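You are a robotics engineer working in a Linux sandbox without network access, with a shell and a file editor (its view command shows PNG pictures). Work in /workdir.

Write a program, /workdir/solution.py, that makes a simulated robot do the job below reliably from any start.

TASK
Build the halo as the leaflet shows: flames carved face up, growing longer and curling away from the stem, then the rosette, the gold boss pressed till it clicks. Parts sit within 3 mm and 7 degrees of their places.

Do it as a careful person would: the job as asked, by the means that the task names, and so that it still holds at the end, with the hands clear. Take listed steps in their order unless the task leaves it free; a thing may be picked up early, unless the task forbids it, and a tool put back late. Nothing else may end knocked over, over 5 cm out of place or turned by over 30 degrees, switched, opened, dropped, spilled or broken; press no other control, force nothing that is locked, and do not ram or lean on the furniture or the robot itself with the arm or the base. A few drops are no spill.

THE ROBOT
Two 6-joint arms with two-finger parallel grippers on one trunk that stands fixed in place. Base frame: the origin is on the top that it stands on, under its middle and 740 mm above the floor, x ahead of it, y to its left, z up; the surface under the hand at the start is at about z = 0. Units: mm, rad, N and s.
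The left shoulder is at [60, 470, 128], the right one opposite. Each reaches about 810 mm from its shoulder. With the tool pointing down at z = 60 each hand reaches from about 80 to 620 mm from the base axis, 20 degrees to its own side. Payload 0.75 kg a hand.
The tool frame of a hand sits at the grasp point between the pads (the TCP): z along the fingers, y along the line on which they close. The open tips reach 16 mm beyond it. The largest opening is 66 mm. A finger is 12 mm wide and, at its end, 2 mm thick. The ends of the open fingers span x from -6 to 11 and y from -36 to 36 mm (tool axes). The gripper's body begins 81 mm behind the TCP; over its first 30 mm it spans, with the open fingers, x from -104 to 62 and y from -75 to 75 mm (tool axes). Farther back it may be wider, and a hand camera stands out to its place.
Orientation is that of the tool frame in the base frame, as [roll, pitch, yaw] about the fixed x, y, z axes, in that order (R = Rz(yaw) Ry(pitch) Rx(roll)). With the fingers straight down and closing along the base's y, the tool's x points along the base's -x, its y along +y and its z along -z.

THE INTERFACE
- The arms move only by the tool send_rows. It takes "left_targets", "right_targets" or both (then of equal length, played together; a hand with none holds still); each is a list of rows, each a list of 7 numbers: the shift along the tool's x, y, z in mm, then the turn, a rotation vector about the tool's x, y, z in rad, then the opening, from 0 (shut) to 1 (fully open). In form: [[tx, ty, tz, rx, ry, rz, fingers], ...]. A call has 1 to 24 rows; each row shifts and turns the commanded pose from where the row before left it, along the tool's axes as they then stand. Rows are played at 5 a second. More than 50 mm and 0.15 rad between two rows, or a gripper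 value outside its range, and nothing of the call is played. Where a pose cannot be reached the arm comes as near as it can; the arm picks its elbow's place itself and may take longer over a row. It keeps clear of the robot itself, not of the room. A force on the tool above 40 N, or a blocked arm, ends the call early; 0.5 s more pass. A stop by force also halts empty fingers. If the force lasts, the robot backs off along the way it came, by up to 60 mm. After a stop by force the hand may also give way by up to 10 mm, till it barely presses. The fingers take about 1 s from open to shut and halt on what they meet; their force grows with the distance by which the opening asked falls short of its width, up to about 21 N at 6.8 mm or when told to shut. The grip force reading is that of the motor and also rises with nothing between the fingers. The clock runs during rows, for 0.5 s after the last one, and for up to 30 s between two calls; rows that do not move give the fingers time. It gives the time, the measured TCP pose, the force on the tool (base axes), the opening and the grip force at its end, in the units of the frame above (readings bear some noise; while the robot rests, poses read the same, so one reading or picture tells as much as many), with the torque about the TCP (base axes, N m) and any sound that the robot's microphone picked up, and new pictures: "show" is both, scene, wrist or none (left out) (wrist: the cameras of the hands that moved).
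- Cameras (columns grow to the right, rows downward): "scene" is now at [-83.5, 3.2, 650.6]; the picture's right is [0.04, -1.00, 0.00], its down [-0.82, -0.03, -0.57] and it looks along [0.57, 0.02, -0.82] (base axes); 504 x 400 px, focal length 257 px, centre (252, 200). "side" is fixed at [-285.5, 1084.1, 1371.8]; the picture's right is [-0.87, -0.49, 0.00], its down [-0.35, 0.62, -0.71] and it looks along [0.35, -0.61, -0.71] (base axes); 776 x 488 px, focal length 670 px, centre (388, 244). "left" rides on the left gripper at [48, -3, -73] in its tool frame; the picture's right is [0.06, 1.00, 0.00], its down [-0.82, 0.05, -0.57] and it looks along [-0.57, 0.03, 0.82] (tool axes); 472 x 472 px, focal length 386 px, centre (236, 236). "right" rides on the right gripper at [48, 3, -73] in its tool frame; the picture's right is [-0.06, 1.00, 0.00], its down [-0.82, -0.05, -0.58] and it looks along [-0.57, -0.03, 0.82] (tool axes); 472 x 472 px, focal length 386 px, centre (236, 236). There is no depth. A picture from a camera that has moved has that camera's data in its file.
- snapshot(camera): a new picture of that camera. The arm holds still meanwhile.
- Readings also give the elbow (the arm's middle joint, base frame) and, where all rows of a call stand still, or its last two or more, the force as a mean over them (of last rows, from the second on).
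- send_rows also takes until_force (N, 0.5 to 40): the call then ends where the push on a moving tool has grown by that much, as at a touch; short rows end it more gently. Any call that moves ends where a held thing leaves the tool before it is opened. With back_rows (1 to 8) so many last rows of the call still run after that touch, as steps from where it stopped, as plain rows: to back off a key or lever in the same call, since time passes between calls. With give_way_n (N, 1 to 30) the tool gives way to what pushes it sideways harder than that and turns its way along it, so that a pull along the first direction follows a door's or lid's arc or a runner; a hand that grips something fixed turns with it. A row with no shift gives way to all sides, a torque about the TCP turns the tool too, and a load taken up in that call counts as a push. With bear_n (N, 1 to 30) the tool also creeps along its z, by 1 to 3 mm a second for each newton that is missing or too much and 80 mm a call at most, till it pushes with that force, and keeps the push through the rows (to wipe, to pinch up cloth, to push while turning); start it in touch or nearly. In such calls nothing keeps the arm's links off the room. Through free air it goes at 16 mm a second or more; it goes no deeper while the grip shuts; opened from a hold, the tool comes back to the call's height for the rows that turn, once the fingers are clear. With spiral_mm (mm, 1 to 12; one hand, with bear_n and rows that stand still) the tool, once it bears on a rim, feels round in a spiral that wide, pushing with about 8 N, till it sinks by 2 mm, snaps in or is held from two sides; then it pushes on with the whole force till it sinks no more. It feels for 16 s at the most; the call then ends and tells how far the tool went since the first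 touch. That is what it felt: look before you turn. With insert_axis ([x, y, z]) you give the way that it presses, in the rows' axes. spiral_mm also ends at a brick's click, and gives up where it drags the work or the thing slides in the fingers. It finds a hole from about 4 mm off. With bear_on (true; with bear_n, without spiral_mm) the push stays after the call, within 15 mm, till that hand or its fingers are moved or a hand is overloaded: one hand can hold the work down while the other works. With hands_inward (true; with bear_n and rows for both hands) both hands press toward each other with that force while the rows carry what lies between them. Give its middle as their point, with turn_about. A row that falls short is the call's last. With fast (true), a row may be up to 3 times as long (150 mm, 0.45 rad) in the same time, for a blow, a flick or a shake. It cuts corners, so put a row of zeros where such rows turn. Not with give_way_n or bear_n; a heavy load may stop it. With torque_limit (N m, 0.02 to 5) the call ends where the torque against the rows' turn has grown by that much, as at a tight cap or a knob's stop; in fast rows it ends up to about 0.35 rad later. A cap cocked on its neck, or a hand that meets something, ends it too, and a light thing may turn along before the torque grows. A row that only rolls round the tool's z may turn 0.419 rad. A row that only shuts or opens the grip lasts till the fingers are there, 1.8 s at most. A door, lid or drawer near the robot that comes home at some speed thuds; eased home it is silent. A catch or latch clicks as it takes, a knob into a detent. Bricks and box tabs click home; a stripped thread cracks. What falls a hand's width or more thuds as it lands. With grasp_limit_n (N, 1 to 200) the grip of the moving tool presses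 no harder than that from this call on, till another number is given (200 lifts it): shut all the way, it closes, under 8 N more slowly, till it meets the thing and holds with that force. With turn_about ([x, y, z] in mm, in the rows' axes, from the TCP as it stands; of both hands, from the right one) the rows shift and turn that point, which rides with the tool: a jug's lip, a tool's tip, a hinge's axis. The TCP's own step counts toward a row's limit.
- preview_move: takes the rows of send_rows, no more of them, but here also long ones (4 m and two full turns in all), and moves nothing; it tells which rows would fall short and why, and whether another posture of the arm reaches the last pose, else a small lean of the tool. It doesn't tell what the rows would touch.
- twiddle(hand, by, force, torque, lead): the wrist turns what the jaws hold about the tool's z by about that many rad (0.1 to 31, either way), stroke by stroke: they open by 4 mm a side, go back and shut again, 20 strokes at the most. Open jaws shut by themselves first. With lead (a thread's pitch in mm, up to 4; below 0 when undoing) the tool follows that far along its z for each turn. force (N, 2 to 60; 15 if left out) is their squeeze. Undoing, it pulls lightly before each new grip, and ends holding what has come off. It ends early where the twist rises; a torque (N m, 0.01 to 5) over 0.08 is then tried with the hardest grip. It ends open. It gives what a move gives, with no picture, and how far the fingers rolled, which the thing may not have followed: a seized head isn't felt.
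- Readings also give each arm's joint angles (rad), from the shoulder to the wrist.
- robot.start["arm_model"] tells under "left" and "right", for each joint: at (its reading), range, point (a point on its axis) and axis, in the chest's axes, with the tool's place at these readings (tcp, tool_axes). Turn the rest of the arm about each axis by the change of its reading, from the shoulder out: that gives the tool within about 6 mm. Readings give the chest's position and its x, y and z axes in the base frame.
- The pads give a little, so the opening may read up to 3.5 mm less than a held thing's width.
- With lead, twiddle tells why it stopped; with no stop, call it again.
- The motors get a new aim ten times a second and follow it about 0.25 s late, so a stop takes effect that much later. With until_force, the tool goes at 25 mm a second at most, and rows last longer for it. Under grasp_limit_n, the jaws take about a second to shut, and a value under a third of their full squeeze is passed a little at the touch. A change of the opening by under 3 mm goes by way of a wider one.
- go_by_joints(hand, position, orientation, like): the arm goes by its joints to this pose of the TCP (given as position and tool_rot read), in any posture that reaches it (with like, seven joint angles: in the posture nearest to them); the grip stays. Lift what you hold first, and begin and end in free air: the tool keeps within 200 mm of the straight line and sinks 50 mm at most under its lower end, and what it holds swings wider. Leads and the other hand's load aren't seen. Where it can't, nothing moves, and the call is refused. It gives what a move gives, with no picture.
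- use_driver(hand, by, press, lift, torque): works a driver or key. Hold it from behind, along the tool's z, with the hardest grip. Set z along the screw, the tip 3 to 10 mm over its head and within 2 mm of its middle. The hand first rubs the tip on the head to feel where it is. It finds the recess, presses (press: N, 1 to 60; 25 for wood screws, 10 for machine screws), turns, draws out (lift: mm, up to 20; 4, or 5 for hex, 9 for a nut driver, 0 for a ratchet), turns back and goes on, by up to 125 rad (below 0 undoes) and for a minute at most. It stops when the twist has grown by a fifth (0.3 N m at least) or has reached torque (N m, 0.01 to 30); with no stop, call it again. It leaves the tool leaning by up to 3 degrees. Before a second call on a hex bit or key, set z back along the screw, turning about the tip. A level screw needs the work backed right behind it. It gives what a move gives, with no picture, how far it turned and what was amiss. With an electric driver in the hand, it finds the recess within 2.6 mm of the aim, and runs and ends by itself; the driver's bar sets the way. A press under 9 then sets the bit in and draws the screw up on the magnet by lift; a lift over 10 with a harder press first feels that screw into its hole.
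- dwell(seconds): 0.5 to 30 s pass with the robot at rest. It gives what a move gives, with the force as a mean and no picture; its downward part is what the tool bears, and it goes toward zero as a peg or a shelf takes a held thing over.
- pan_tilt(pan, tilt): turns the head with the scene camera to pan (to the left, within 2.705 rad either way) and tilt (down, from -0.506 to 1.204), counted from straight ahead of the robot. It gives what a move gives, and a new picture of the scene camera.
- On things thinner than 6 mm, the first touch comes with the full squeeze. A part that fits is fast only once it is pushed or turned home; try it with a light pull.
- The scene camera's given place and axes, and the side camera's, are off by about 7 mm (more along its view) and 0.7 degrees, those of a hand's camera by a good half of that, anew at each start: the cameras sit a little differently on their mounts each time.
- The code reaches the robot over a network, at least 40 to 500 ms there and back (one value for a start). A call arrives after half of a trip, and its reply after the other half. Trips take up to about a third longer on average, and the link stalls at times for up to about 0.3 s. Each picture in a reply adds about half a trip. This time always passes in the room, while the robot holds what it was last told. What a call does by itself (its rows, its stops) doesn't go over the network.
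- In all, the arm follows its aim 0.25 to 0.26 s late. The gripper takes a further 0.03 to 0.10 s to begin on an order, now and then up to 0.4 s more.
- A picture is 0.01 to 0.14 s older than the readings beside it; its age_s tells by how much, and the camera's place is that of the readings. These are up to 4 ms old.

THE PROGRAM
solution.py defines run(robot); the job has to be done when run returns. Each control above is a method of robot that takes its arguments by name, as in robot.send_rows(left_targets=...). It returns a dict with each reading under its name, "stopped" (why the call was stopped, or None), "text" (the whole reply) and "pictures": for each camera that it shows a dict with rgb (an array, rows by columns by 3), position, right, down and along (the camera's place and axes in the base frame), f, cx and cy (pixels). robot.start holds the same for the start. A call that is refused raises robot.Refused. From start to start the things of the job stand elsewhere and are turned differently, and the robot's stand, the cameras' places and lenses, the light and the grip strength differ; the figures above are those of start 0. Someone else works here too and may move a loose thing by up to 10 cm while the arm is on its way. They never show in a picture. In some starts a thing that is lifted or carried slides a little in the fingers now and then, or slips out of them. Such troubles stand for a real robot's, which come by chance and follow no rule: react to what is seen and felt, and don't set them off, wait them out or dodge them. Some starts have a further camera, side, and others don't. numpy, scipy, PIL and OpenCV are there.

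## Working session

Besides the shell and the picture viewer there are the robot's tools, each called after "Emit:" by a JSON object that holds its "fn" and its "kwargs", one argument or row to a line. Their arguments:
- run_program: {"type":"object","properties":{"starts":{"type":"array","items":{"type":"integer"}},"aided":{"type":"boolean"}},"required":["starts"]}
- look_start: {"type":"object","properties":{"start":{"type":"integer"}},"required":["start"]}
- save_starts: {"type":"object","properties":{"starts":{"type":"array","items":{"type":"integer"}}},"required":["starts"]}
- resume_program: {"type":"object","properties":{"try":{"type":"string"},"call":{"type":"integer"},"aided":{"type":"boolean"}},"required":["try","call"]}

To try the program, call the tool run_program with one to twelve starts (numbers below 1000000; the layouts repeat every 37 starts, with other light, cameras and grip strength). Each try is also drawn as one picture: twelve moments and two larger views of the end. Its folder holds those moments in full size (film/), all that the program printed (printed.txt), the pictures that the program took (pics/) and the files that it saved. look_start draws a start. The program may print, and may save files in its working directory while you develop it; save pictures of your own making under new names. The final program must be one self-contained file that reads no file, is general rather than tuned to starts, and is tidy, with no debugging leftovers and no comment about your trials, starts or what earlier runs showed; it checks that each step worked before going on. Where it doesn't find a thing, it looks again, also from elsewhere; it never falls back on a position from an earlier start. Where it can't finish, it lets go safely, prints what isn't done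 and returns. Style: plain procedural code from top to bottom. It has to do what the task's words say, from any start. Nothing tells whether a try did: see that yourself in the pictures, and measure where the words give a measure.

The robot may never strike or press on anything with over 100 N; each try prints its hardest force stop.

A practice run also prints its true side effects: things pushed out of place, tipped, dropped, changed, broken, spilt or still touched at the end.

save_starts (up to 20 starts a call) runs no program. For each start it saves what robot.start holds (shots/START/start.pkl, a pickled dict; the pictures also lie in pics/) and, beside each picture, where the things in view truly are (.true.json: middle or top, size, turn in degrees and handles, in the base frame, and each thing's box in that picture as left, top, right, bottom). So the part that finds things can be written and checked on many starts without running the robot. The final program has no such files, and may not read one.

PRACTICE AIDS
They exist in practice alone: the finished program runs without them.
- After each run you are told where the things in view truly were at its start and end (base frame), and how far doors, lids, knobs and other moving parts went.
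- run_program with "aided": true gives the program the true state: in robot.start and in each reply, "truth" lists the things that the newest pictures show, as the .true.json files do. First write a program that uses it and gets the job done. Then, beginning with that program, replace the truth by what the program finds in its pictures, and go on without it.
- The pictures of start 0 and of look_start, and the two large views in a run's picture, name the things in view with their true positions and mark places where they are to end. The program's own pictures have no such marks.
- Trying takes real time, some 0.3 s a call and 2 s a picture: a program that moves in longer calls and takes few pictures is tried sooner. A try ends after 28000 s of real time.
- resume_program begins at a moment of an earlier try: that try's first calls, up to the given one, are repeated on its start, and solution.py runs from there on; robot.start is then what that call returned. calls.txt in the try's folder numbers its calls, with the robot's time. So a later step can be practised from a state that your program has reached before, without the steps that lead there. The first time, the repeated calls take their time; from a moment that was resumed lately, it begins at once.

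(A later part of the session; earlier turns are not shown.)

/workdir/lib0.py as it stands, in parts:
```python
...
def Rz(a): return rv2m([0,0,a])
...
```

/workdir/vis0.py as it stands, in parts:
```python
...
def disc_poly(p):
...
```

```bash
cd /workdir; cat exp2.py; cat fl_init.py; cat t4.py; cat t7.py; cat ba_fl.py; cat ml.py
```

```text
def run(robot):
    b=Bot(robot)
    known={}
    def T(n):
        for t in b.last.get('truth',[]): known[t['name']]=t
        return known[n]
    d=T('halo disc'); a=np.radians(d['yaw'])
    c=np.array(d['centre'][:2])+26*np.array([-np.sin(a),np.cos(a)])
    def shots(h,name,specs,c=None):
        for yaw,dist,tilt,ray in specs:
            cc=c if c is not None else T(name)['centre']
            az=np.arctan2(cc[1]-SH[h][1],cc[0]-SH[h][0])
            p,R=b.lookpose([cc[0],cc[1],12],az+yaw,dist,tilt,ray)
            if margin(h,p,R)<0.06 or p[2]<45 or np.hypot(*(p-120*R[:,2])[:2])<150:
                print('skip',name,yaw,dist,tilt);continue
            b.go(h,p,R,show='wrist',tag=name,still=4)
    DS=[(0,230,0.3,-0.4),(0,190,-0.2,-0.57),(1,200,-.2,-.57),(1.6,190,0.3,-0.4),(2.4,200,-0.2,-0.57),(2.8,200,0.4,-0.45),(1.6,200,0,-0.5),(0.5,160,0.1,-0.5),(-0.7,180,0.2,-0.5),(-1.6,170,0.3,-0.4),(-2.4,200,0,-0.5),(-2.8,200,0.45,-0.4),(-1.6,200,-0.2,-0.57),(0,170,0.2,-0.45)]
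    shots('right','disc',DS,c)
    p,R=b.cmd['right']
    for ax in range(3):
        for s in [1]*6+[-1]*12+[1]*6:
            p=p+np.eye(3)[ax]*s*(1.5 if ax==2 else 0.8)
            b.go('right',p,R,show='wrist',tag='step%d'%ax,still=1)
    S=[(0,220,0.3,-0.45),(0,135,0.3,-0.45),(0.0,150,-0.25,-0.57),(1.5,150,-0.2,-0.57),(1.5,135,0.45,-0.45),(2.8,135,0.55,-0.5),(2.8,150,-0.1,-0.57),(-1.5,150,-0.2,-0.57)]
    for n in ['crown flame','left short flame','right tiny flame','right long flame','lotus rosette']:
        shots('right',n,S)
    b.go('right',[330,-430,230],down(0))
    b.go('left',[330,250,230],down(-.6))
    shots('left','disc',DS,c)
    for n in ['left long flame','right medium flame','left tiny flame','gold boss']:
        shots('left',n,S)
    shots('left','gold boss',[(0,200,-0.65,-0.57),(0,170,-0.55,-0.57)])
    b.save()
from vis0 import *
from ml import grid
log=pickle.load(open('runs/005_start24/log.pkl','rb'))
CAL={h:pickle.load(open(f'cal24_{h}.pkl','rb')) for h in SH}
def tcam(r):
    h=r['hand'];x=CAL[h];C,c,K=cam(r['pictures'][h]);q=joints(r,h);p0,R0=pose(r,h)
    pa,Ra,_,_=chain(h,q); pb,Rb,_,_=chain(h,q+x[:6]); D=Rb@Ra.T
    return D@R0@rv2m(x[9:12])@R0.T@C,pb+D@(c-pa+R0@x[6:9]),K
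TR={}
for r in log:
    for t in r.get('truth',[]): TR[t['name']]=t
if __name__=='__main__':
  ims=[];lab=[]
  for n in ['crown flame','left long flame','right long flame','right medium flame','left short flame','left tiny flame','right tiny flame','lotus rosette']:
    t=TR[n];best=None
    for i,r in enumerate(log):
        if r['tag']!=n: continue
        C,c,K=tcam(r); d=np.hypot(*(c[:2]-t['centre'][:2]))+c[2]*.1
        if best is None or d<best[0]: best=(d,i)
    r=log[best[1]];C,c,K=tcam(r)
    xs=np.arange(-55,55,.25);X,Y=np.meshgrid(xs,-xs)
    W=np.stack([X,Y,X*0+15],-1)@Rz(np.radians(t['yaw'])).T+[*t['centre'][:2],0]
    u=proj(K,(W-c)@C).astype(np.float32)
    ims.append(cv2.remap(r['pictures'][r['hand']]['rgb'],u[...,0],u[...,1],cv2.INTER_CUBIC));lab.append(f'{n} {best[1]}')
  pickle.dump((ims,lab),open('orth.pkl','wb'))
  grid(ims,lab,'v/a.png',4,1)
from lib0 import *
from scipy.optimize import least_squares
for run in ('004_start30','005_start24'):
  log=pickle.load(open(f'runs/{run}/log.pkl','rb'))
  for h in SH:
    E=[];Tq=[];Q=[]
    for r in log:
        if r['hand']!=h: continue
        q=joints(r,h); p,R,pt,ax=chain(h,q)
        tau=np.cross(ax,(p-pt)/1000)@r[h+'_wrist_force']+ax@r[h+'_torque']
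        E.append(q-ik(h,*r['cmd']));Tq.append(tau);Q.append(q)
    E=np.array(E);Tq=np.array(Tq)
    print(run,h,'kp',np.array([np.polyfit(E[:,j],Tq[:,j],1)[0] for j in range(6)]),'corr',np.array([np.corrcoef(E[:,j],Tq[:,j])[0,1] for j in range(6)]),'\n  tau range',np.percentile(Tq,5,axis=0),np.percentile(Tq,95,axis=0))
F=pickle.load(open('fits24.pkl','rb'))
def grav(h,q):
    p,R,pt,ax=chain(h,q); s,e,w=pt[0],pt[2],pt[3]
    ms=[((s+e)/2,0.8,1),((e+w)/2,0.8,2),(w+90*R[:,2],0.9,5)]
    return np.array([sum(ax[j]@np.cross((c-pt[j])/1000,[0,0,-9.8*m]) for c,m,k in ms if k>=j) for j in range(6)])
for h in SH:
  V=[f for f in F if f['h']==h and (f['tag']=='disc' or f['i']%6==0)]
  for name,use in (('offsets',0),('+flex',1),('+lash',2)):
    def res(x):
        o=[]
        for f in V:
            q=f['q']; p0,R0=f['pose']; 
            dq=x[:6]+(x[14:20]*grav(h,q) if use>0 else 0)+(x[20:26]*np.tanh((f['qc']-q+[0.003,0.012,-0.003,-0.01,0.003,0.002])/0.004) if use>1 else 0)
            pa,Ra,_,_=chain(h,q); pb,Rb,_,_=chain(h,q+dq); D=Rb@Ra.T
            c=pb+D@(f['c']-pa+R0@x[6:9]); C=D@R0@rv2m(x[9:12])@R0.T@f['C']
            tw=np.array([230+26*np.cos(.663),-18+26*np.sin(.663),0])
            o.append(np.r_[Rz(x[26])@(f['ct']-tw)+tw+[x[12],x[13],0]-c,np.degrees(m2rv(Rz(x[26])@f['Ct']@C.T))*3])
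        return np.r_[np.ravel(o),x[:6]/0.05*.4,x[6:9]/3*.4,x[9:12]/.007*.4,x[12:14]*.8,x[14:20]/[.01,.01,.01,.05,.05,.01]*.4,x[20:26]/.01*.4,x[26]/.006*.4]
    s=least_squares(res,np.zeros(27),x_scale='jac'); r=s.fun[:6*len(V)].reshape(-1,6)
    print(h,name,'rms',r.std(0)/[1,1,1,3,3,3],'\n   off',s.x[:6]*1000,'cam',s.x[6:9],np.degrees(s.x[9:12]),'flex',s.x[14:20]*1000,'lash',s.x[20:26]*1000)
    if use==0: pickle.dump(s.x,open(f'cal24_{h}.pkl','wb'))
from vis0 import *
from scipy.optimize import least_squares
def fpts(o,g):
    P=[];T=[];N=[]
    for sd in(-1,1):
        for s in np.arange(1.5,45,1.):
            P.append([g[0]+g[1]*s,sd*(o/2+g[2]+g[3]*s),-s]);T.append([g[1],sd*g[3],-1]);N.append([1,0,0])
            P.append([-g[4]-g[5]*s,sd*(o/2+g[6]+g[7]*s),-s]);T.append([-g[5],sd*g[7],-1]);N.append([0,-sd,0])
        for x in np.arange(-4,4.1,.5):
            P.append([x,sd*(o/2+g[6]),0]);T.append([1,0,0]);N.append([0,-sd,0])
    return np.array(P),np.array(T),np.array(N,float)
def meas(img,o,g,R,t,K,L):
    P,T,N=fpts(o,g);X=P@R.T+t;u=proj(K,X);d=proj(K,X+.1*T@R.T)-u;d/=np.linalg.norm(d,axis=1)[:,None];n=np.c_[d[:,1],-d[:,0]]
    n*=np.sign(((proj(K,X+.1*N@R.T)-u)*n).sum(1))[:,None]
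    ok=(u>4).all(1)&(u<467).all(1)&((N[:,0]==0)|(P[:,2]>-28))
    s=np.arange(-L-2,L+2.1,.5);q=(u[:,None]+s[None,:,None]*n[:,None]).astype(np.float32)
    pr=cv2.remap(img,q[...,0],q[...,1],cv2.INTER_LINEAR,borderMode=cv2.BORDER_REPLICATE)
    gr=np.linalg.norm(pr[:,2:]-pr[:,:-2],axis=2);j=gr[:,3:-3].argmax(1)+3;r=np.arange(len(u))
    w=gr[r[:,None],j[:,None]+np.arange(-3,4)]**2;e=s[j+1]+(w*np.arange(-3,4)*.5).sum(1)/w.sum(1)
    return np.flatnonzero(ok),(u+e[:,None]*n)[ok],n[ok]
def mount(r,h):
    C,c,K=cam(r['pictures'][h]);p,R=pose(r,h);return R.T@C,R.T@(c-p),K
log=pickle.load(open('runs/004_start30/log.pkl','rb'))
Ct,ct,K=mount(log[55],'left');R=Ct.T;t=R@(np.array([2.5,-3.4,24])-ct)
g=np.array([5,.205,.6,.42,5,.345,0,.093]);rv=np.zeros(3)
for L in (8,5,3,2,2):
    M=[(log[i]['left_opening'],*meas(cv2.GaussianBlur(log[i]['pictures']['left']['rgb'].astype(np.float32),(0,0),.7),log[i]['left_opening'],g,rv2m(rv)@R,t,K,L)) for i in (55,56,57,58,59)]
    def res(x): return np.r_[np.concatenate([((q-proj(K,fpts(o,x[:8])[0][i]@(rv2m(x[11:])@R).T+x[8:11]))*n).sum(1) for o,i,q,n in M]),(x[0]-x[4])*10,x[11:]/.007*.5,(x[2]-1.2)*10]
    s=least_squares(res,np.r_[g,t,rv],loss='cauchy',f_scale=.5);g=s.x[:8];t=s.x[8:11];rv=s.x[11:]
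print(np.round(g,3).tolist(),t,np.degrees(rv),Ct@t+ct,np.median(abs(s.fun)))
out={h:[] for h in SH}
for st in range(37):
    r=pickle.load(open(f'shots/{st}/start.pkl','rb'))
    for h in SH:
        Ct,ct,K=mount(r,h);R=Ct.T;t=R@(np.array([2.5,0,19])-ct);img=cv2.GaussianBlur(r['pictures'][h]['rgb'].astype(np.float32),(0,0),.7)
        for L in (30,30,20,10,5,3,2):
            i,q,n=meas(img,66,g,R,t,K,L);P=fpts(66,g)[0][i]@R.T
            s=least_squares(lambda x:((q-proj(K,P+x))*n).sum(1),t,loss='cauchy',f_scale=max(.5,L/5));t=s.x
        if np.median(abs(s.fun))<.6: out[h].append(np.r_[Ct@t+ct,ct,np.median(abs(s.fun))])
for h in SH: o=np.array(out[h]);print(h,len(o),o.mean(0),o.std(0),[np.corrcoef(o[:,k],o[:,k+3])[0,1] for k in range(3)])
from fl_init import *
import sys
ims,lab=pickle.load(open('orth.pkl','rb'))
log30=pickle.load(open('runs/004_start30/log.pkl','rb'))
def init(k,flip):
    g=green(cv2.GaussianBlur(ims[k].astype(np.float32),(0,0),1))
    m=cv2.morphologyEx((g<-.08).astype(np.uint8),cv2.MORPH_OPEN,np.ones((2,2)))
    n,l,st,_=cv2.connectedComponentsWithStats(m); m=(l==l[220,220]).astype(np.uint8)
    c=max(cv2.findContours(m,cv2.RETR_EXTERNAL,cv2.CHAIN_APPROX_NONE)[0],key=len)[:,0].astype(float)
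    P=np.c_[c[:,0]/4-55,55-c[:,1]/4]
    x0=P[:,0].min(); e=P[P[:,0]<x0+1]; o=np.array([x0+14.4,(e[:,1].min()+e[:,1].max())/2])
    P=(P-o)*[1,flip]
    if np.sum(P[:,0]*np.roll(P[:,1],-1)-P[:,1]*np.roll(P[:,0],-1))<0: P=P[::-1]
    P=np.roll(P,-P[:,0].argmin(),0); B=P[(P[:,0]>0.8)]
    B=cv2.approxPolyDP(B.astype(np.float32),0.35,False)[:,0].astype(float)
    out=[B[0]]
    for a,b in zip(B,B[1:]):
        n=int(np.ceil(np.linalg.norm(b-a)/7))
        out+=[a+(b-a)*(i+1)/n for i in range(n)]
    B=np.array(out);B[0,0]=B[-1,0]=0
    return B
def build(B,g):
    n,e,L,ht,hb=g[:5]
    pl=np.r_[[[0,n],[-L,e],[-L,-e],[0,-n],[0,-16]],B,[[0,16]]]
    hv=np.r_[[ht]*4,[(ht+hb)/2],[hb]*(len(B)),[(ht+hb)/2]]
    return pl,hv
def pts(pl,hv,info):
    k=info[:,0].astype(int);f=info[:,1]
    return np.c_[pl[k]+(np.roll(pl,-1,0)[k]-pl[k])*f[:,None],info[:,2]*(hv[k]+(np.roll(hv,-1)[k]-hv[k])*f)]
def model(B,g,flip):
    pl,hv=build(B,g); m=prism(pl,16,1.0); m['hv']=hv; m['P']=pts(pl,hv,m['info'])
    if flip<0:
        m['poly']=pl*[1,-1];m['P']=m['P']*[1,-1,1];m['T']=m['T']*[1,-1,1]
    return m
TR30={t['name']:t for r in log30[:3] for t in r['truth']}
for r in log30:
    for t in r.get('truth',[]): TR30[t['name']]=t
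res={}
for size,k,fl in (('crown',0,1),('long',1,1),('medium',3,-1),('short',4,1),('tiny',5,1)):
    B=init(k,fl); g=np.array([5.7,9.2,14.4,16,14,0]); V=[]
    for L,T,cal in ((log,TR,1),(log30,TR30,0)):
      for i,r in enumerate(L):
        if size not in r['tag'] or (size=='crown' and not cal): continue
        flip=-1 if r['tag'].startswith('right') else 1
        m=model(B,g,flip); t=T[r['tag']]; pic=r['pictures'][r['hand']]
        C,c,K=tcam(r) if cal else cam(pic)
        Rw=Rz(np.radians(t['yaw'])); mid=(m['poly'].min(0)+m['poly'].max(0))/2; tw=np.r_[t['centre'][:2],0]-Rw@np.r_[mid,0]
        R=C.T@Rw;tt=C.T@(tw-c);img=pic['rgb'].astype(np.float32);hide=fingers(img)
        s,R1,t1=coarse(img,m,R,tt,K,hide,angles=np.radians([-6,-3,0,3,6]),scales=(1,) if cal else (.96,1,1.04))
        V.append(dict(i=i,img=img,K=K,R0=R,t0=tt,R=R1,t=t1,hide=hide,flip=flip,cal=cal,up=C[2],hc=c[2]))
    for it in range(9):
        ms={f:model(B,g,f) for f in (1,-1)}
        nb=B.size; N=nb+6+6*len(V); H=np.zeros((N,N)); b=np.zeros(N); allr=[]
        x=np.r_[B.ravel(),g]
        for j,v in enumerate(V):
            m=ms[v['flip']]
            f=fit(v['img'],m,v['R'],v['t'],v['K'],Ls=(8,5,3) if it<2 else (3,2),sig=(1,.01),hide=v['hide']); v['f']=f;R=v['R']=f['R'];t=v['t']=f['t']
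            info=m['info'][f['i']]; P=m['P'][f['i']]; X=P@R.T+t
            r=((f['q']-proj(v['K'],X))*f['n']).sum(1)-g[5]; Jp=jac(v['K'],X,f['n'],t)
            G=(Jp[:,:3]@R)*[1,v['flip'],1]; P0=pts(*build(B,g),info)
            Js=np.zeros((len(r),nb+6))
            for a in range(nb+5):
                y=x.copy();y[a]+=.01; Js[:,a]=((pts(*build(y[:nb].reshape(-1,2),y[nb:]),info)-P0)*G).sum(1)/.01
            Js[:,-1]=1
            J=np.c_[Js,Jp]; W=f['w']*np.where((abs(P[:,0])<.01)&(P[:,2]>10),.03,1)/(1+(r/(1 if it<3 else .6))**2)**2/.5**2; idx=np.r_[:nb+6,nb+6+6*j:nb+12+6*j]
            H[np.ix_(idx,idx)]+=J.T@(J*W[:,None]); b[idx]+=J.T@(W*r); allr.append(r[f['w']>0])
            up=v['up']; s=(.5,.003) if v['cal'] else (8,.06)
            Jq=np.zeros((4,6));Jq[0,:3]=up; z=R[:,2];Jq[1:,3:]=-np.array([[0,-z[2],z[1]],[z[2],0,-z[0]],[-z[1],z[0],0]])
            rq=np.r_[-(up@t+v['hc']),up-z];Wq=1/np.array([s[0],s[1],s[1],s[1]])**2; ii=idx[-6:]
            H[np.ix_(ii,ii)]+=Jq.T@(Jq*Wq[:,None]);b[ii]+=Jq.T@(Wq*rq)
        H[np.arange(nb),np.arange(nb)]+=30; H[0,0]+=1e8;H[nb-2,nb-2]+=1e8
        H[nb+5,nb+5]+=1/.01**2;b[nb+5]+=(0-g[5])/.01**2
        d=np.linalg.solve(H+1e-6*np.eye(N),b); B=B+d[:nb].reshape(-1,2);g=g+d[nb:nb+6]
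        for j,v in enumerate(V):
            e=d[nb+6+6*j:nb+12+6*j];v['R']=rv2m(e[3:])@v['R'];v['t']=v['t']+e[:3]
    print(size,len(B),g,np.ptp(build(B,g)[0],axis=0),'med',np.median(abs(np.concatenate(allr))),[round(float(np.median(abs(a))),2) for a in allr])
    res[size]=(B,g)
    if size=='long': grid([draw(v['img'],v['f'],2)[100:700,170:770] for v in V[:12]],[v['i'] for v in V],'v/a.png',4,.75)
pickle.dump(res,open('flames.pkl','wb'))
import sys,pickle,numpy as np
from PIL import Image, ImageDraw
def grid(ims,labels,out,cols=4,scale=1):
    ims=[Image.fromarray(np.asarray(i)) for i in ims]
    w=int(max(i.size[0] for i in ims)*scale);h=int(max(i.size[1] for i in ims)*scale)
    rows=(len(ims)+cols-1)//cols
    M=Image.new('RGB',(w*cols,h*rows))
    for k,(i,f) in enumerate(zip(ims,labels)):
        i=i.resize((int(i.size[0]*scale),int(i.size[1]*scale)),Image.BICUBIC)
        ImageDraw.Draw(i).text((3,3),str(f),fill='yellow')
        M.paste(i,((k%cols)*w,(k//cols)*h))
    M.save(out)
if __name__=='__main__':
    log=pickle.load(open(sys.argv[1]+'/log.pkl','rb'))
    idx=[i for i in eval(sys.argv[2]) if i<len(log) and log[i].get('hand') in log[i].get('pictures',{})]
    grid([log[i]['pictures'][log[i]['hand']]['rgb'] for i in idx],[f"{i} {log[i]['tag']}" for i in idx],'v/a.png',int(sys.argv[3]),float(sys.argv[4]))
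```

View /workdir/start0/pics/000_side.png

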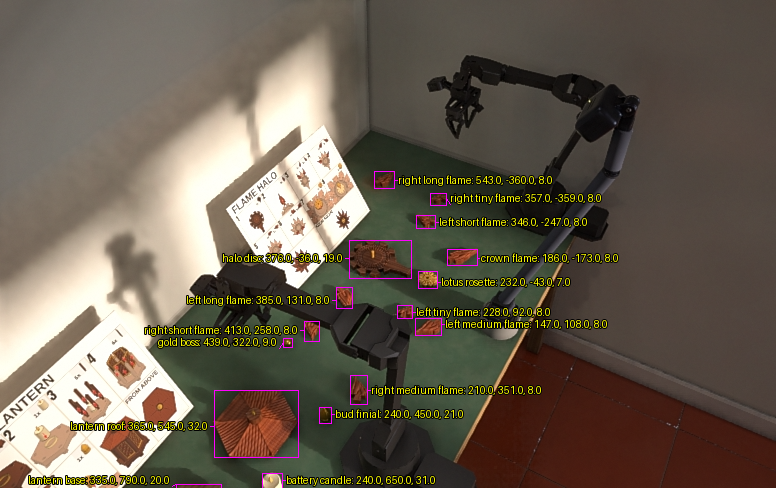

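```bash
cd /workdir; ls shots/24 shots/24/pics runs runs/005_start24; python3 -c "
import json
for f in ['shots/24/pics/000_side.true.json','shots/24/pics/000_scene.true.json']:
    try:
        d=json.load(open(f))
        for t in (d if isinstance(d,list) else d.get('things',d)): print(t)
    except Exception as e: print(e)
"
```

```text
runs:
003_start0
004_start30
005_start24

runs/005_start24:
calls.txt
film
film.png
log.pkl
pics
printed.txt
solution.py

shots/24:
pics
start.pkl

shots/24/pics:
000_left.json
000_left.png
000_left.true.json
000_right.json
000_right.png
000_right.true.json
000_scene.json
000_scene.png
000_scene.true.json
000_side.json
000_side.png
000_side.true.json
{'name': 'halo disc', 'centre': [230.0, -18.0, 19.0], 'size': [137.0, 182.0, 38.0], 'yaw': -52.0, 'tilt': 0, 'foot_top_z': [0.0, 38.0], 'box': [406, 273, 515, 331]}
{'name': 'crown flame', 'centre': [264.0, -248.0, 8.0], 'size': [94.0, 40.0, 16.0], 'yaw': -145.0, 'tilt': 0, 'foot_top_z': [0.0, 16.0], 'box': [497, 229, 547, 247]}
{'name': 'left long flame', 'centre': [179.0, 311.0, 8.0], 'size': [81.0, 45.0, 16.0], 'yaw': -88.0, 'tilt': 0, 'foot_top_z': [0.0, 16.0], 'box': [305, 421, 368, 458]}
{'name': 'right long flame', 'centre': [434.0, -301.0, 8.0], 'size': [81.0, 45.0, 16.0], 'yaw': -78.0, 'tilt': 0, 'foot_top_z': [0.0, 16.0], 'box': [459, 185, 478, 210]}
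{'name': 'left medium flame', 'centre': [370.0, 272.0, 8.0], 'size': [69.0, 41.0, 16.0], 'yaw': -138.0, 'tilt': 0, 'foot_top_z': [0.0, 16.0]}
{'name': 'right medium flame', 'centre': [183.0, 173.0, 8.0], 'size': [69.0, 41.0, 16.0], 'yaw': -24.0, 'tilt': 0, 'foot_top_z': [0.0, 16.0], 'box': [382, 361, 420, 398]}
{'name': 'left short flame', 'centre': [338.0, -360.0, 8.0], 'size': [58.0, 40.0, 16.0], 'yaw': 126.0, 'tilt': 0, 'foot_top_z': [0.0, 16.0], 'box': [513, 193, 532, 213]}
{'name': 'right short flame', 'centre': [278.0, 296.0, 8.0], 'size': [58.0, 40.0, 16.0], 'yaw': -149.0, 'tilt': 0, 'foot_top_z': [0.0, 16.0], 'box': [296, 373, 321, 397]}
{'name': 'left tiny flame', 'centre': [401.0, 91.0, 8.0], 'size': [47.0, 40.0, 16.0], 'yaw': 60.0, 'tilt': 0, 'foot_top_z': [0.0, 16.0], 'box': [331, 276, 360, 296]}
{'name': 'right tiny flame', 'centre': [453.0, -149.0, 8.0], 'size': [47.0, 40.0, 16.0], 'yaw': 11.0, 'tilt': 0, 'foot_top_z': [0.0, 16.0], 'box': [403, 215, 429, 230]}
{'name': 'lotus rosette', 'centre': [432.0, -51.0, 7.0], 'size': [52.0, 52.0, 13.0], 'yaw': 134.0, 'tilt': 0, 'foot_top_z': [0.0, 13.0], 'box': [376, 237, 404, 257]}
{'name': 'gold boss', 'centre': [302.0, 144.0, 9.0], 'size': [22.0, 22.0, 17.0], 'yaw': -9.0, 'tilt': 0, 'foot_top_z': [0.0, 17.0], 'box': [356, 321, 370, 336]}
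{'name': 'lantern roof', 'centre': [365.0, 545.0, 32.0], 'size': [190.0, 165.0, 63.0], 'yaw': -90.0, 'tilt': 0, 'foot_top_z': [0.0, 63.0], 'box': [30, 395, 171, 488]}
{'name': 'bud finial', 'centre': [240.0, 450.0, 21.0], 'size': [28.0, 27.0, 41.0], 'yaw': -90.0, 'tilt': 0, 'foot_top_z': [0.0, 41.0], 'box': [208, 452, 233, 482]}
{'name': 'battery candle', 'centre': [240.0, 650.0, 31.0], 'size': [38.0, 38.0, 62.0], 'yaw': -90.0, 'tilt': 0, 'foot_top_z': [0.0, 62.0]}
{'name': 'lantern leaflet', 'centre': [618.0, 790.0, 133.0], 'size': [420.0, 193.0, 265.0], 'yaw': -90.0, 'tilt': 0, 'foot_top_z': [0.0, 265.0], 'box': [0, 348, 33, 424]}
{'name': 'halo disc', 'centre': [230.0, -18.0, 19.0], 'size': [137.0, 182.0, 38.0], 'yaw': -52.0, 'tilt': 0, 'foot_top_z': [0.0, 38.0], 'box': [216, 166, 272, 219]}
{'name': 'crown flame', 'centre': [264.0, -248.0, 8.0], 'size': [94.0, 40.0, 16.0], 'yaw': -145.0, 'tilt': 0, 'foot_top_z': [0.0, 16.0], 'box': [311, 164, 338, 190]}
{'name': 'left long flame', 'centre': [179.0, 311.0, 8.0], 'size': [81.0, 45.0, 16.0], 'yaw': -88.0, 'tilt': 0, 'foot_top_z': [0.0, 16.0], 'box': [109, 209, 141, 225]}
{'name': 'right long flame', 'centre': [434.0, -301.0, 8.0], 'size': [81.0, 45.0, 16.0], 'yaw': -78.0, 'tilt': 0, 'foot_top_z': [0.0, 16.0], 'box': [318, 122, 340, 139]}
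{'name': 'left medium flame', 'centre': [370.0, 272.0, 8.0], 'size': [69.0, 41.0, 16.0], 'yaw': -138.0, 'tilt': 0, 'foot_top_z': [0.0, 16.0], 'box': [138, 147, 153, 170]}
{'name': 'right medium flame', 'centre': [183.0, 173.0, 8.0], 'size': [69.0, 41.0, 16.0], 'yaw': -24.0, 'tilt': 0, 'foot_top_z': [0.0, 16.0], 'box': [168, 199, 184, 226]}
{'name': 'left short flame', 'centre': [338.0, -360.0, 8.0], 'size': [58.0, 40.0, 16.0], 'yaw': 126.0, 'tilt': 0, 'foot_top_z': [0.0, 16.0], 'box': [345, 146, 366, 160]}
{'name': 'right short flame', 'centre': [278.0, 296.0, 8.0], 'size': [58.0, 40.0, 16.0], 'yaw': -149.0, 'tilt': 0, 'foot_top_z': [0.0, 16.0], 'box': [127, 175, 147, 190]}
{'name': 'left tiny flame', 'centre': [401.0, 91.0, 8.0], 'size': [47.0, 40.0, 16.0], 'yaw': 60.0, 'tilt': 0, 'foot_top_z': [0.0, 16.0], 'box': [203, 139, 216, 153]}
{'name': 'right tiny flame', 'centre': [453.0, -149.0, 8.0], 'size': [47.0, 40.0, 16.0], 'yaw': 11.0, 'tilt': 0, 'foot_top_z': [0.0, 16.0], 'box': [276, 123, 290, 136]}
{'name': 'lotus rosette', 'centre': [432.0, -51.0, 7.0], 'size': [52.0, 52.0, 13.0], 'yaw': 134.0, 'tilt': 0, 'foot_top_z': [0.0, 13.0], 'box': [244, 128, 261, 144]}
{'name': 'gold boss', 'centre': [302.0, 144.0, 9.0], 'size': [22.0, 22.0, 17.0], 'yaw': -9.0, 'tilt': 0, 'foot_top_z': [0.0, 17.0], 'box': [186, 170, 194, 179]}
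{'name': 'lantern roof', 'centre': [365.0, 545.0, 32.0], 'size': [190.0, 165.0, 63.0], 'yaw': -90.0, 'tilt': 0, 'foot_top_z': [0.0, 63.0], 'box': [19, 139, 87, 189]}
{'name': 'bud finial', 'centre': [240.0, 450.0, 21.0], 'size': [28.0, 27.0, 41.0], 'yaw': -90.0, 'tilt': 0, 'foot_top_z': [0.0, 41.0], 'box': [69, 193, 84, 205]}
{'name': 'battery candle', 'centre': [240.0, 650.0, 31.0], 'size': [38.0, 38.0, 62.0], 'yaw': -90.0, 'tilt': 0, 'foot_top_z': [0.0, 62.0], 'box': [0, 194, 13, 212]}
{'name': 'lantern leaflet', 'centre': [618.0, 790.0, 133.0], 'size': [420.0, 193.0, 265.0], 'yaw': -90.0, 'tilt': 0, 'foot_top_z': [0.0, 265.0], 'box': [0, 8, 72, 128]}
```

```bash
cd /workdir; cat > geo.py <<'E'
from vis0 import *
FL=pickle.load(open('flames.pkl','rb'))
DPAR=[65,36,6.02,9.55,14.02,16.83,65.1,15.54,71.33,10.97,95.06,11.0,117,21.1]
def fpoly(size,flip):
    B,g=FL[size]; n,e,L=5.68,9.2,14.1
    pl=np.r_[[[0,n],[-L,e],[-L,-e],[0,-n],[0,-16]],B,[[0,16]]]
    return pl*[1,flip]
SL=[('crown',1,0)]+[(s,f,f*k) for k,s in enumerate(['long','medium','short','tiny'],1) for f in (1,-1)]
if __name__=='__main__':
    S=3.2;im=np.full((800,900,3),255,np.uint8)
    def px(P): return np.round(np.c_[450-P[:,1]*S,500-P[:,0]*S]*16).astype(np.int32)
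    cv2.polylines(im,[px(disc_poly(DPAR))],True,(0,0,0),1,cv2.LINE_AA,4)
    for s,f,k in SL:
        P=(fpoly(s,f)+[65,0])@Rz(k*np.pi/5)[:2,:2].T
        cv2.polylines(im,[px(P)],True,(0,0,200),1,cv2.LINE_AA,4)
    cv2.imwrite('v/a.png',im)
    for s in FL: print(s,FL[s][0].round(1).tolist(),FL[s][1])
E
python3 geo.py; ls runs/003_start0/pics | head -40
```

```text
crown [[0.0, -18.1], [5.9, -19.1], [11.2, -19.8], [16.3, -20.6], [20.5, -20.8], [24.7, -20.2], [26.5, -17.0], [32.8, -16.7], [39.6, -15.0], [45.3, -12.9], [51.4, -10.3], [53.6, -8.2], [59.7, -6.6], [65.7, -5.4], [71.4, -4.2], [77.3, -2.8], [80.4, -1.7], [79.7, -0.3], [77.9, 0.5], [73.7, 1.6], [71.7, 2.3], [66.1, 3.7], [60.3, 4.9], [53.9, 6.5], [52.0, 8.7], [46.5, 11.1], [40.7, 13.5], [36.9, 14.6], [33.0, 15.5], [27.9, 16.0], [25.0, 19.4], [21.3, 19.9], [17.0, 19.8], [11.6, 19.1], [6.2, 18.5], [0.0, 17.8]] [ 5.78  9.25 14.42 15.77 13.38 -0.  ]
long [[0.0, -17.5], [7.1, -19.6], [13.6, -21.1], [15.4, -21.2], [16.9, -18.4], [23.7, -20.1], [29.0, -20.6], [33.8, -20.7], [39.2, -20.6], [40.7, -19.4], [44.8, -20.2], [48.7, -21.0], [53.8, -22.7], [58.9, -24.2], [61.4, -24.1], [66.9, -26.0], [67.3, -26.0], [67.0, -24.4], [61.0, -19.3], [56.0, -15.2], [50.4, -10.5], [47.6, -7.0], [43.7, -2.9], [40.0, 1.1], [35.8, 5.1], [32.1, 8.2], [28.3, 10.5], [27.7, 11.1], [26.3, 14.3], [25.0, 15.4], [20.9, 17.4], [16.3, 18.4], [10.5, 18.1], [6.1, 17.8], [3.8, 18.7], [0.0, 17.7]] [ 5.67  9.17 14.16 15.98 13.56  0.  ]
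medium [[0.0, -17.5], [5.8, -19.6], [11.3, -21.1], [12.5, -21.1], [13.7, -18.3], [18.2, -19.6], [22.1, -20.1], [26.7, -20.1], [31.8, -19.8], [33.3, -18.5], [39.2, -19.3], [45.6, -21.2], [50.7, -21.7], [53.0, -22.1], [54.6, -22.4], [54.9, -21.9], [54.8, -21.0], [51.4, -17.9], [48.2, -15.4], [44.4, -11.9], [41.1, -8.7], [37.0, -3.6], [33.3, 1.2], [29.6, 5.5], [26.5, 8.6], [22.9, 11.1], [21.7, 14.5], [20.4, 15.5], [17.7, 17.2], [13.7, 18.4], [7.1, 17.7], [1.7, 18.4], [0.0, 17.2]] [ 5.66  9.12 13.98 15.79 13.42  0.  ]
short [[0.0, -18.2], [5.2, -20.1], [9.0, -21.3], [10.1, -21.3], [11.0, -18.5], [16.0, -19.9], [20.6, -19.8], [25.8, -18.9], [26.9, -17.4], [32.0, -17.7], [37.1, -18.8], [40.9, -18.2], [44.3, -19.1], [44.2, -17.2], [40.8, -14.2], [37.1, -10.5], [33.6, -7.1], [31.1, -3.1], [28.0, 1.1], [25.2, 4.9], [22.3, 8.7], [18.5, 11.9], [18.1, 13.6], [17.2, 15.8], [13.4, 18.2], [10.7, 18.7], [7.1, 18.2], [1.7, 18.7], [0.0, 17.8]] [ 5.73  9.27 14.25 16.16 13.69 -0.  ]
tiny [[0.0, -18.1], [5.5, -20.6], [7.5, -21.0], [8.0, -18.7], [14.3, -19.2], [19.1, -17.4], [20.1, -15.9], [24.4, -15.7], [28.7, -16.0], [30.2, -15.0], [32.9, -15.0], [33.1, -13.5], [29.1, -9.3], [25.0, -5.0], [22.2, 0.3], [18.7, 6.2], [16.5, 9.6], [13.8, 12.3], [13.0, 15.9], [10.6, 18.1], [8.2, 18.9], [2.9, 17.9], [1.9, 18.8], [0.0, 17.7]] [ 5.66  9.19 14.18 16.09 13.63 -0.  ]
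000_left.json
000_left.png
000_right.json
000_right.png
000_scene.json
000_scene.png
000_side.json
000_side.png
001_right.json
001_right.png
002_right.json
002_right.png
003_right.json
003_right.png
005_right.json
005_right.png
006_right.json
006_right.png
007_right.json
007_right.png
009_right.json
009_right.png
010_right.json
010_right.png
011_right.json
011_right.png
013_right.json
013_right.png
014_right.json
014_right.png
015_right.json
015_right.png
017_right.json
017_right.png
018_right.json
018_right.png
019_right.json
019_right.png
021_right.json
021_right.png
```

View /workdir/v/a.png

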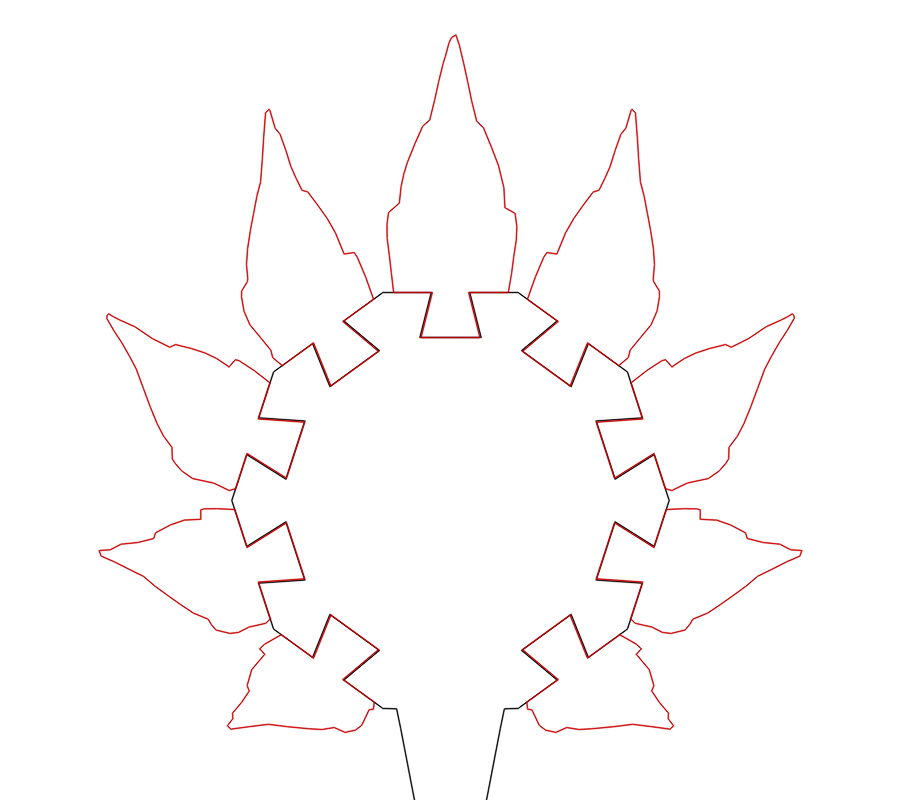

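```bash
cd /workdir; cat > truths.py <<'E'
import json,glob,numpy as np
def truth(st):
    d={}
    for f in sorted(glob.glob(f'shots/{st}/pics/000_*.true.json')):
        j=json.load(open(f))
        for t in (j if isinstance(j,list) else j.get('things',j)): d[t['name']]=t
    return d
if __name__=='__main__':
    far=[];near=[]
    for st in range(37):
        d=truth(st); t=d.get('halo disc')
        if t is None: print(st,'no disc');continue
        a=np.radians(t['yaw']+90); c=np.array(t['centre'][:2])+26*np.array([np.cos(a),np.sin(a)])
        P={n:np.array(t['centre'][:2]) for n,t in d.items() if 'flame' in n or 'ros' in n or 'boss' in n}
        r={n:min(np.hypot(p[0]-60,p[1]-470),np.hypot(p[0]-60,p[1]+470)) for n,p in P.items()}
        blk=sum(np.hypot(p[0]-225,p[1])<175 for p in P.values())
        lf=d.get('halo leaflet') or [v for k,v in d.items() if 'leaflet' in k and 'lantern' not in k]
        print(st,len(P),c.round(),round(np.degrees(a)),'blk',blk,'far',[(n[:8],P[n].tolist(),round(v)) for n,v in r.items() if v>530],'near',[(n[:8],P[n].tolist(),round(v)) for n,v in r.items() if v<190],'mast',[(n[:8],p.tolist()) for n,p in P.items() if np.hypot(*p)<150], (lf['centre'][:2],lf['yaw']) if isinstance(lf,dict) else [(l['centre'][:2],l['yaw']) for l in lf])
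E
python3 truths.py
```

```text
0 11 [402. -36.] 1 blk 3 far [] near [] mast [] []
1 11 [345. -10.] 0 blk 3 far [('left sho', [469.0, -71.0], 571)] near [] mast [('left med', [136.0, 5.0])] ([619.0, -10.0], -90.0)
2 11 [346.  -8.] 5 blk 2 far [('right lo', [472.0, 8.0], 619)] near [] mast [('crown fl', [106.0, -60.0])] ([619.0, -10.0], -90.0)
3 11 [400. -62.] -89 blk 3 far [] near [('crown fl', [99.0, -288.0], 186)] mast [('right lo', [104.0, -66.0])] ([612.0, 43.0], -91.0)
4 11 [299.  39.] 0 blk 3 far [] near [] mast [('gold bos', [133.0, 46.0])] ([534.0, -2.0], -92.0)
5 10 [345. -10.] 0 blk 3 far [] near [] mast [] []
6 11 [345. -68.] 227 blk 2 far [('right lo', [600.0, -271.0], 576)] near [('left sho', [191.0, -340.0], 185), ('right sh', [203.0, 347.0], 189)] mast [] ([596.0, -10.0], -89.0)
7 11 [358.  52.] 3 blk 3 far [] near [('right sh', [221.0, 392.0], 179)] mast [('right me', [101.0, 71.0])] ([576.0, -44.0], -91.0)
8 11 [ 182. -135.] -72 blk 3 far [('left lon', [421.0, 44.0], 558)] near [] mast [] ([616.0, -15.0], -89.0)
9 11 [159. -19.] 172 blk 3 far [('right lo', [390.0, -32.0], 548), ('left med', [431.0, 74.0], 543)] near [('crown fl', [137.0, -314.0], 174), ('left lon', [117.0, 306.0], 174)] mast [] []
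10 11 [347.  57.] -12 blk 2 far [('left tin', [568.0, 238.0], 558)] near [('right sh', [157.0, 311.0], 186)] mast [] ([552.0, -60.0], -86.0)
11 11 [415.  -7.] -12 blk 3 far [('left med', [573.0, 267.0], 552)] near [] mast [] ([609.0, -7.0], -90.0)
12 11 [347. -27.] 61 blk 4 far [] near [('crown fl', [196.0, -348.0], 183)] mast [('left lon', [119.0, 67.0]), ('right lo', [131.0, -55.0]), ('left sho', [33.0, -108.0])] ([569.0, -60.0], -90.0)
13 11 [237.   8.] 195 blk 2 far [] near [] mast [] ([619.0, -10.0], -90.0)
14 11 [240.  82.] 19 blk 0 far [('right me', [425.0, -13.0], 585)] near [('crown fl', [183.0, -369.0], 159)] mast [] ([619.0, -10.0], -90.0)
15 11 [183. -21.] 262 blk 3 far [('right lo', [380.0, -35.0], 540)] near [('gold bos', [187.0, 384.0], 153)] mast [] ([552.0, 7.0], -90.0)
16 11 [314. -16.] -3 blk 2 far [] near [('left lon', [191.0, 343.0], 182)] mast [] ([579.0, -65.0], -101.0)
17 11 [234.  29.] 175 blk 2 far [('lotus ro', [410.0, 2.0], 584)] near [('right lo', [123.0, -302.0], 179)] mast [('gold bos', [82.0, 21.0])] []
18 11 [147.  16.] 259 blk 2 far [('right ti', [447.0, -102.0], 534)] near [] mast [] []
19 11 [292.  27.] -13 blk 1 far [('right lo', [432.0, 24.0], 581)] near [] mast [] ([610.0, -43.0], -87.0)
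20 11 [ 216. -105.] 91 blk 3 far [] near [] mast [('right me', [96.0, -8.0])] []
21 11 [306.  15.] 115 blk 1 far [('left tin', [471.0, -37.0], 597)] near [] mast [] []
22 11 [345. -16.] 241 blk 3 far [] near [] mast [] ([619.0, 51.0], -89.0)
23 11 [386. -29.] 99 blk 5 far [] near [] mast [] ([619.0, -10.0], -90.0)
24 11 [250.  -2.] 38 blk 1 far [('lotus ro', [432.0, -51.0], 560)] near [] mast [] []
25 11 [175.  17.] 232 blk 2 far [('right me', [459.0, -1.0], 616)] near [] mast [] []
26 11 [255. -37.] 88 blk 3 far [] near [('crown fl', [95.0, -293.0], 180)] mast [('right lo', [90.0, 58.0])] ([559.0, 9.0], -90.0)
27 11 [297. -18.] 170 blk 2 far [] near [('left tin', [39.0, 293.0], 178), ('gold bos', [189.0, 351.0], 176)] mast [('right ti', [99.0, 7.0])] []
28 11 [321.  -2.] -6 blk 2 far [('gold bos', [456.0, 13.0], 605)] near [('right me', [161.0, 341.0], 164)] mast [] ([601.0, -3.0], -90.0)
29 11 [273. -56.] 184 blk 3 far [('gold bos', [428.0, 61.0], 550)] near [] mast [('right lo', [84.0, -81.0])] ([589.0, -43.0], -88.0)
30 11 [246. -43.] 13 blk 2 far [('left tin', [433.0, 14.0], 589)] near [] mast [] []
31 11 [233. -52.] -56 blk 1 far [('left lon', [416.0, 77.0], 530), ('right lo', [583.0, -321.0], 544)] near [] mast [] []
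32 11 [168.  16.] 252 blk 1 far [('left med', [439.0, -3.0], 601), ('right me', [349.0, 14.0], 540), ('right ti', [449.0, -94.0], 541)] near [] mast [] ([619.0, -10.0], -90.0)
33 11 [342. -50.] -46 blk 2 far [] near [] mast [('right sh', [97.0, 26.0])] []
34 11 [249. -52.] -15 blk 2 far [('left tin', [381.0, -16.0], 556)] near [('crown fl', [117.0, -320.0], 160)] mast [] ([557.0, -99.0], -93.0)
35 11 [ 107. -112.] 181 blk 2 far [('left lon', [464.0, -4.0], 617), ('right me', [579.0, 51.0], 667), ('right sh', [366.0, 20.0], 544), ('left tin', [451.0, -86.0], 548)] near [] mast [] []
36 11 [253.  15.] 159 blk 0 far [('right lo', [447.0, 14.0], 598), ('gold bos', [579.0, 263.0], 559)] near [] mast [] ([619.0, -10.0], -90.0)
```

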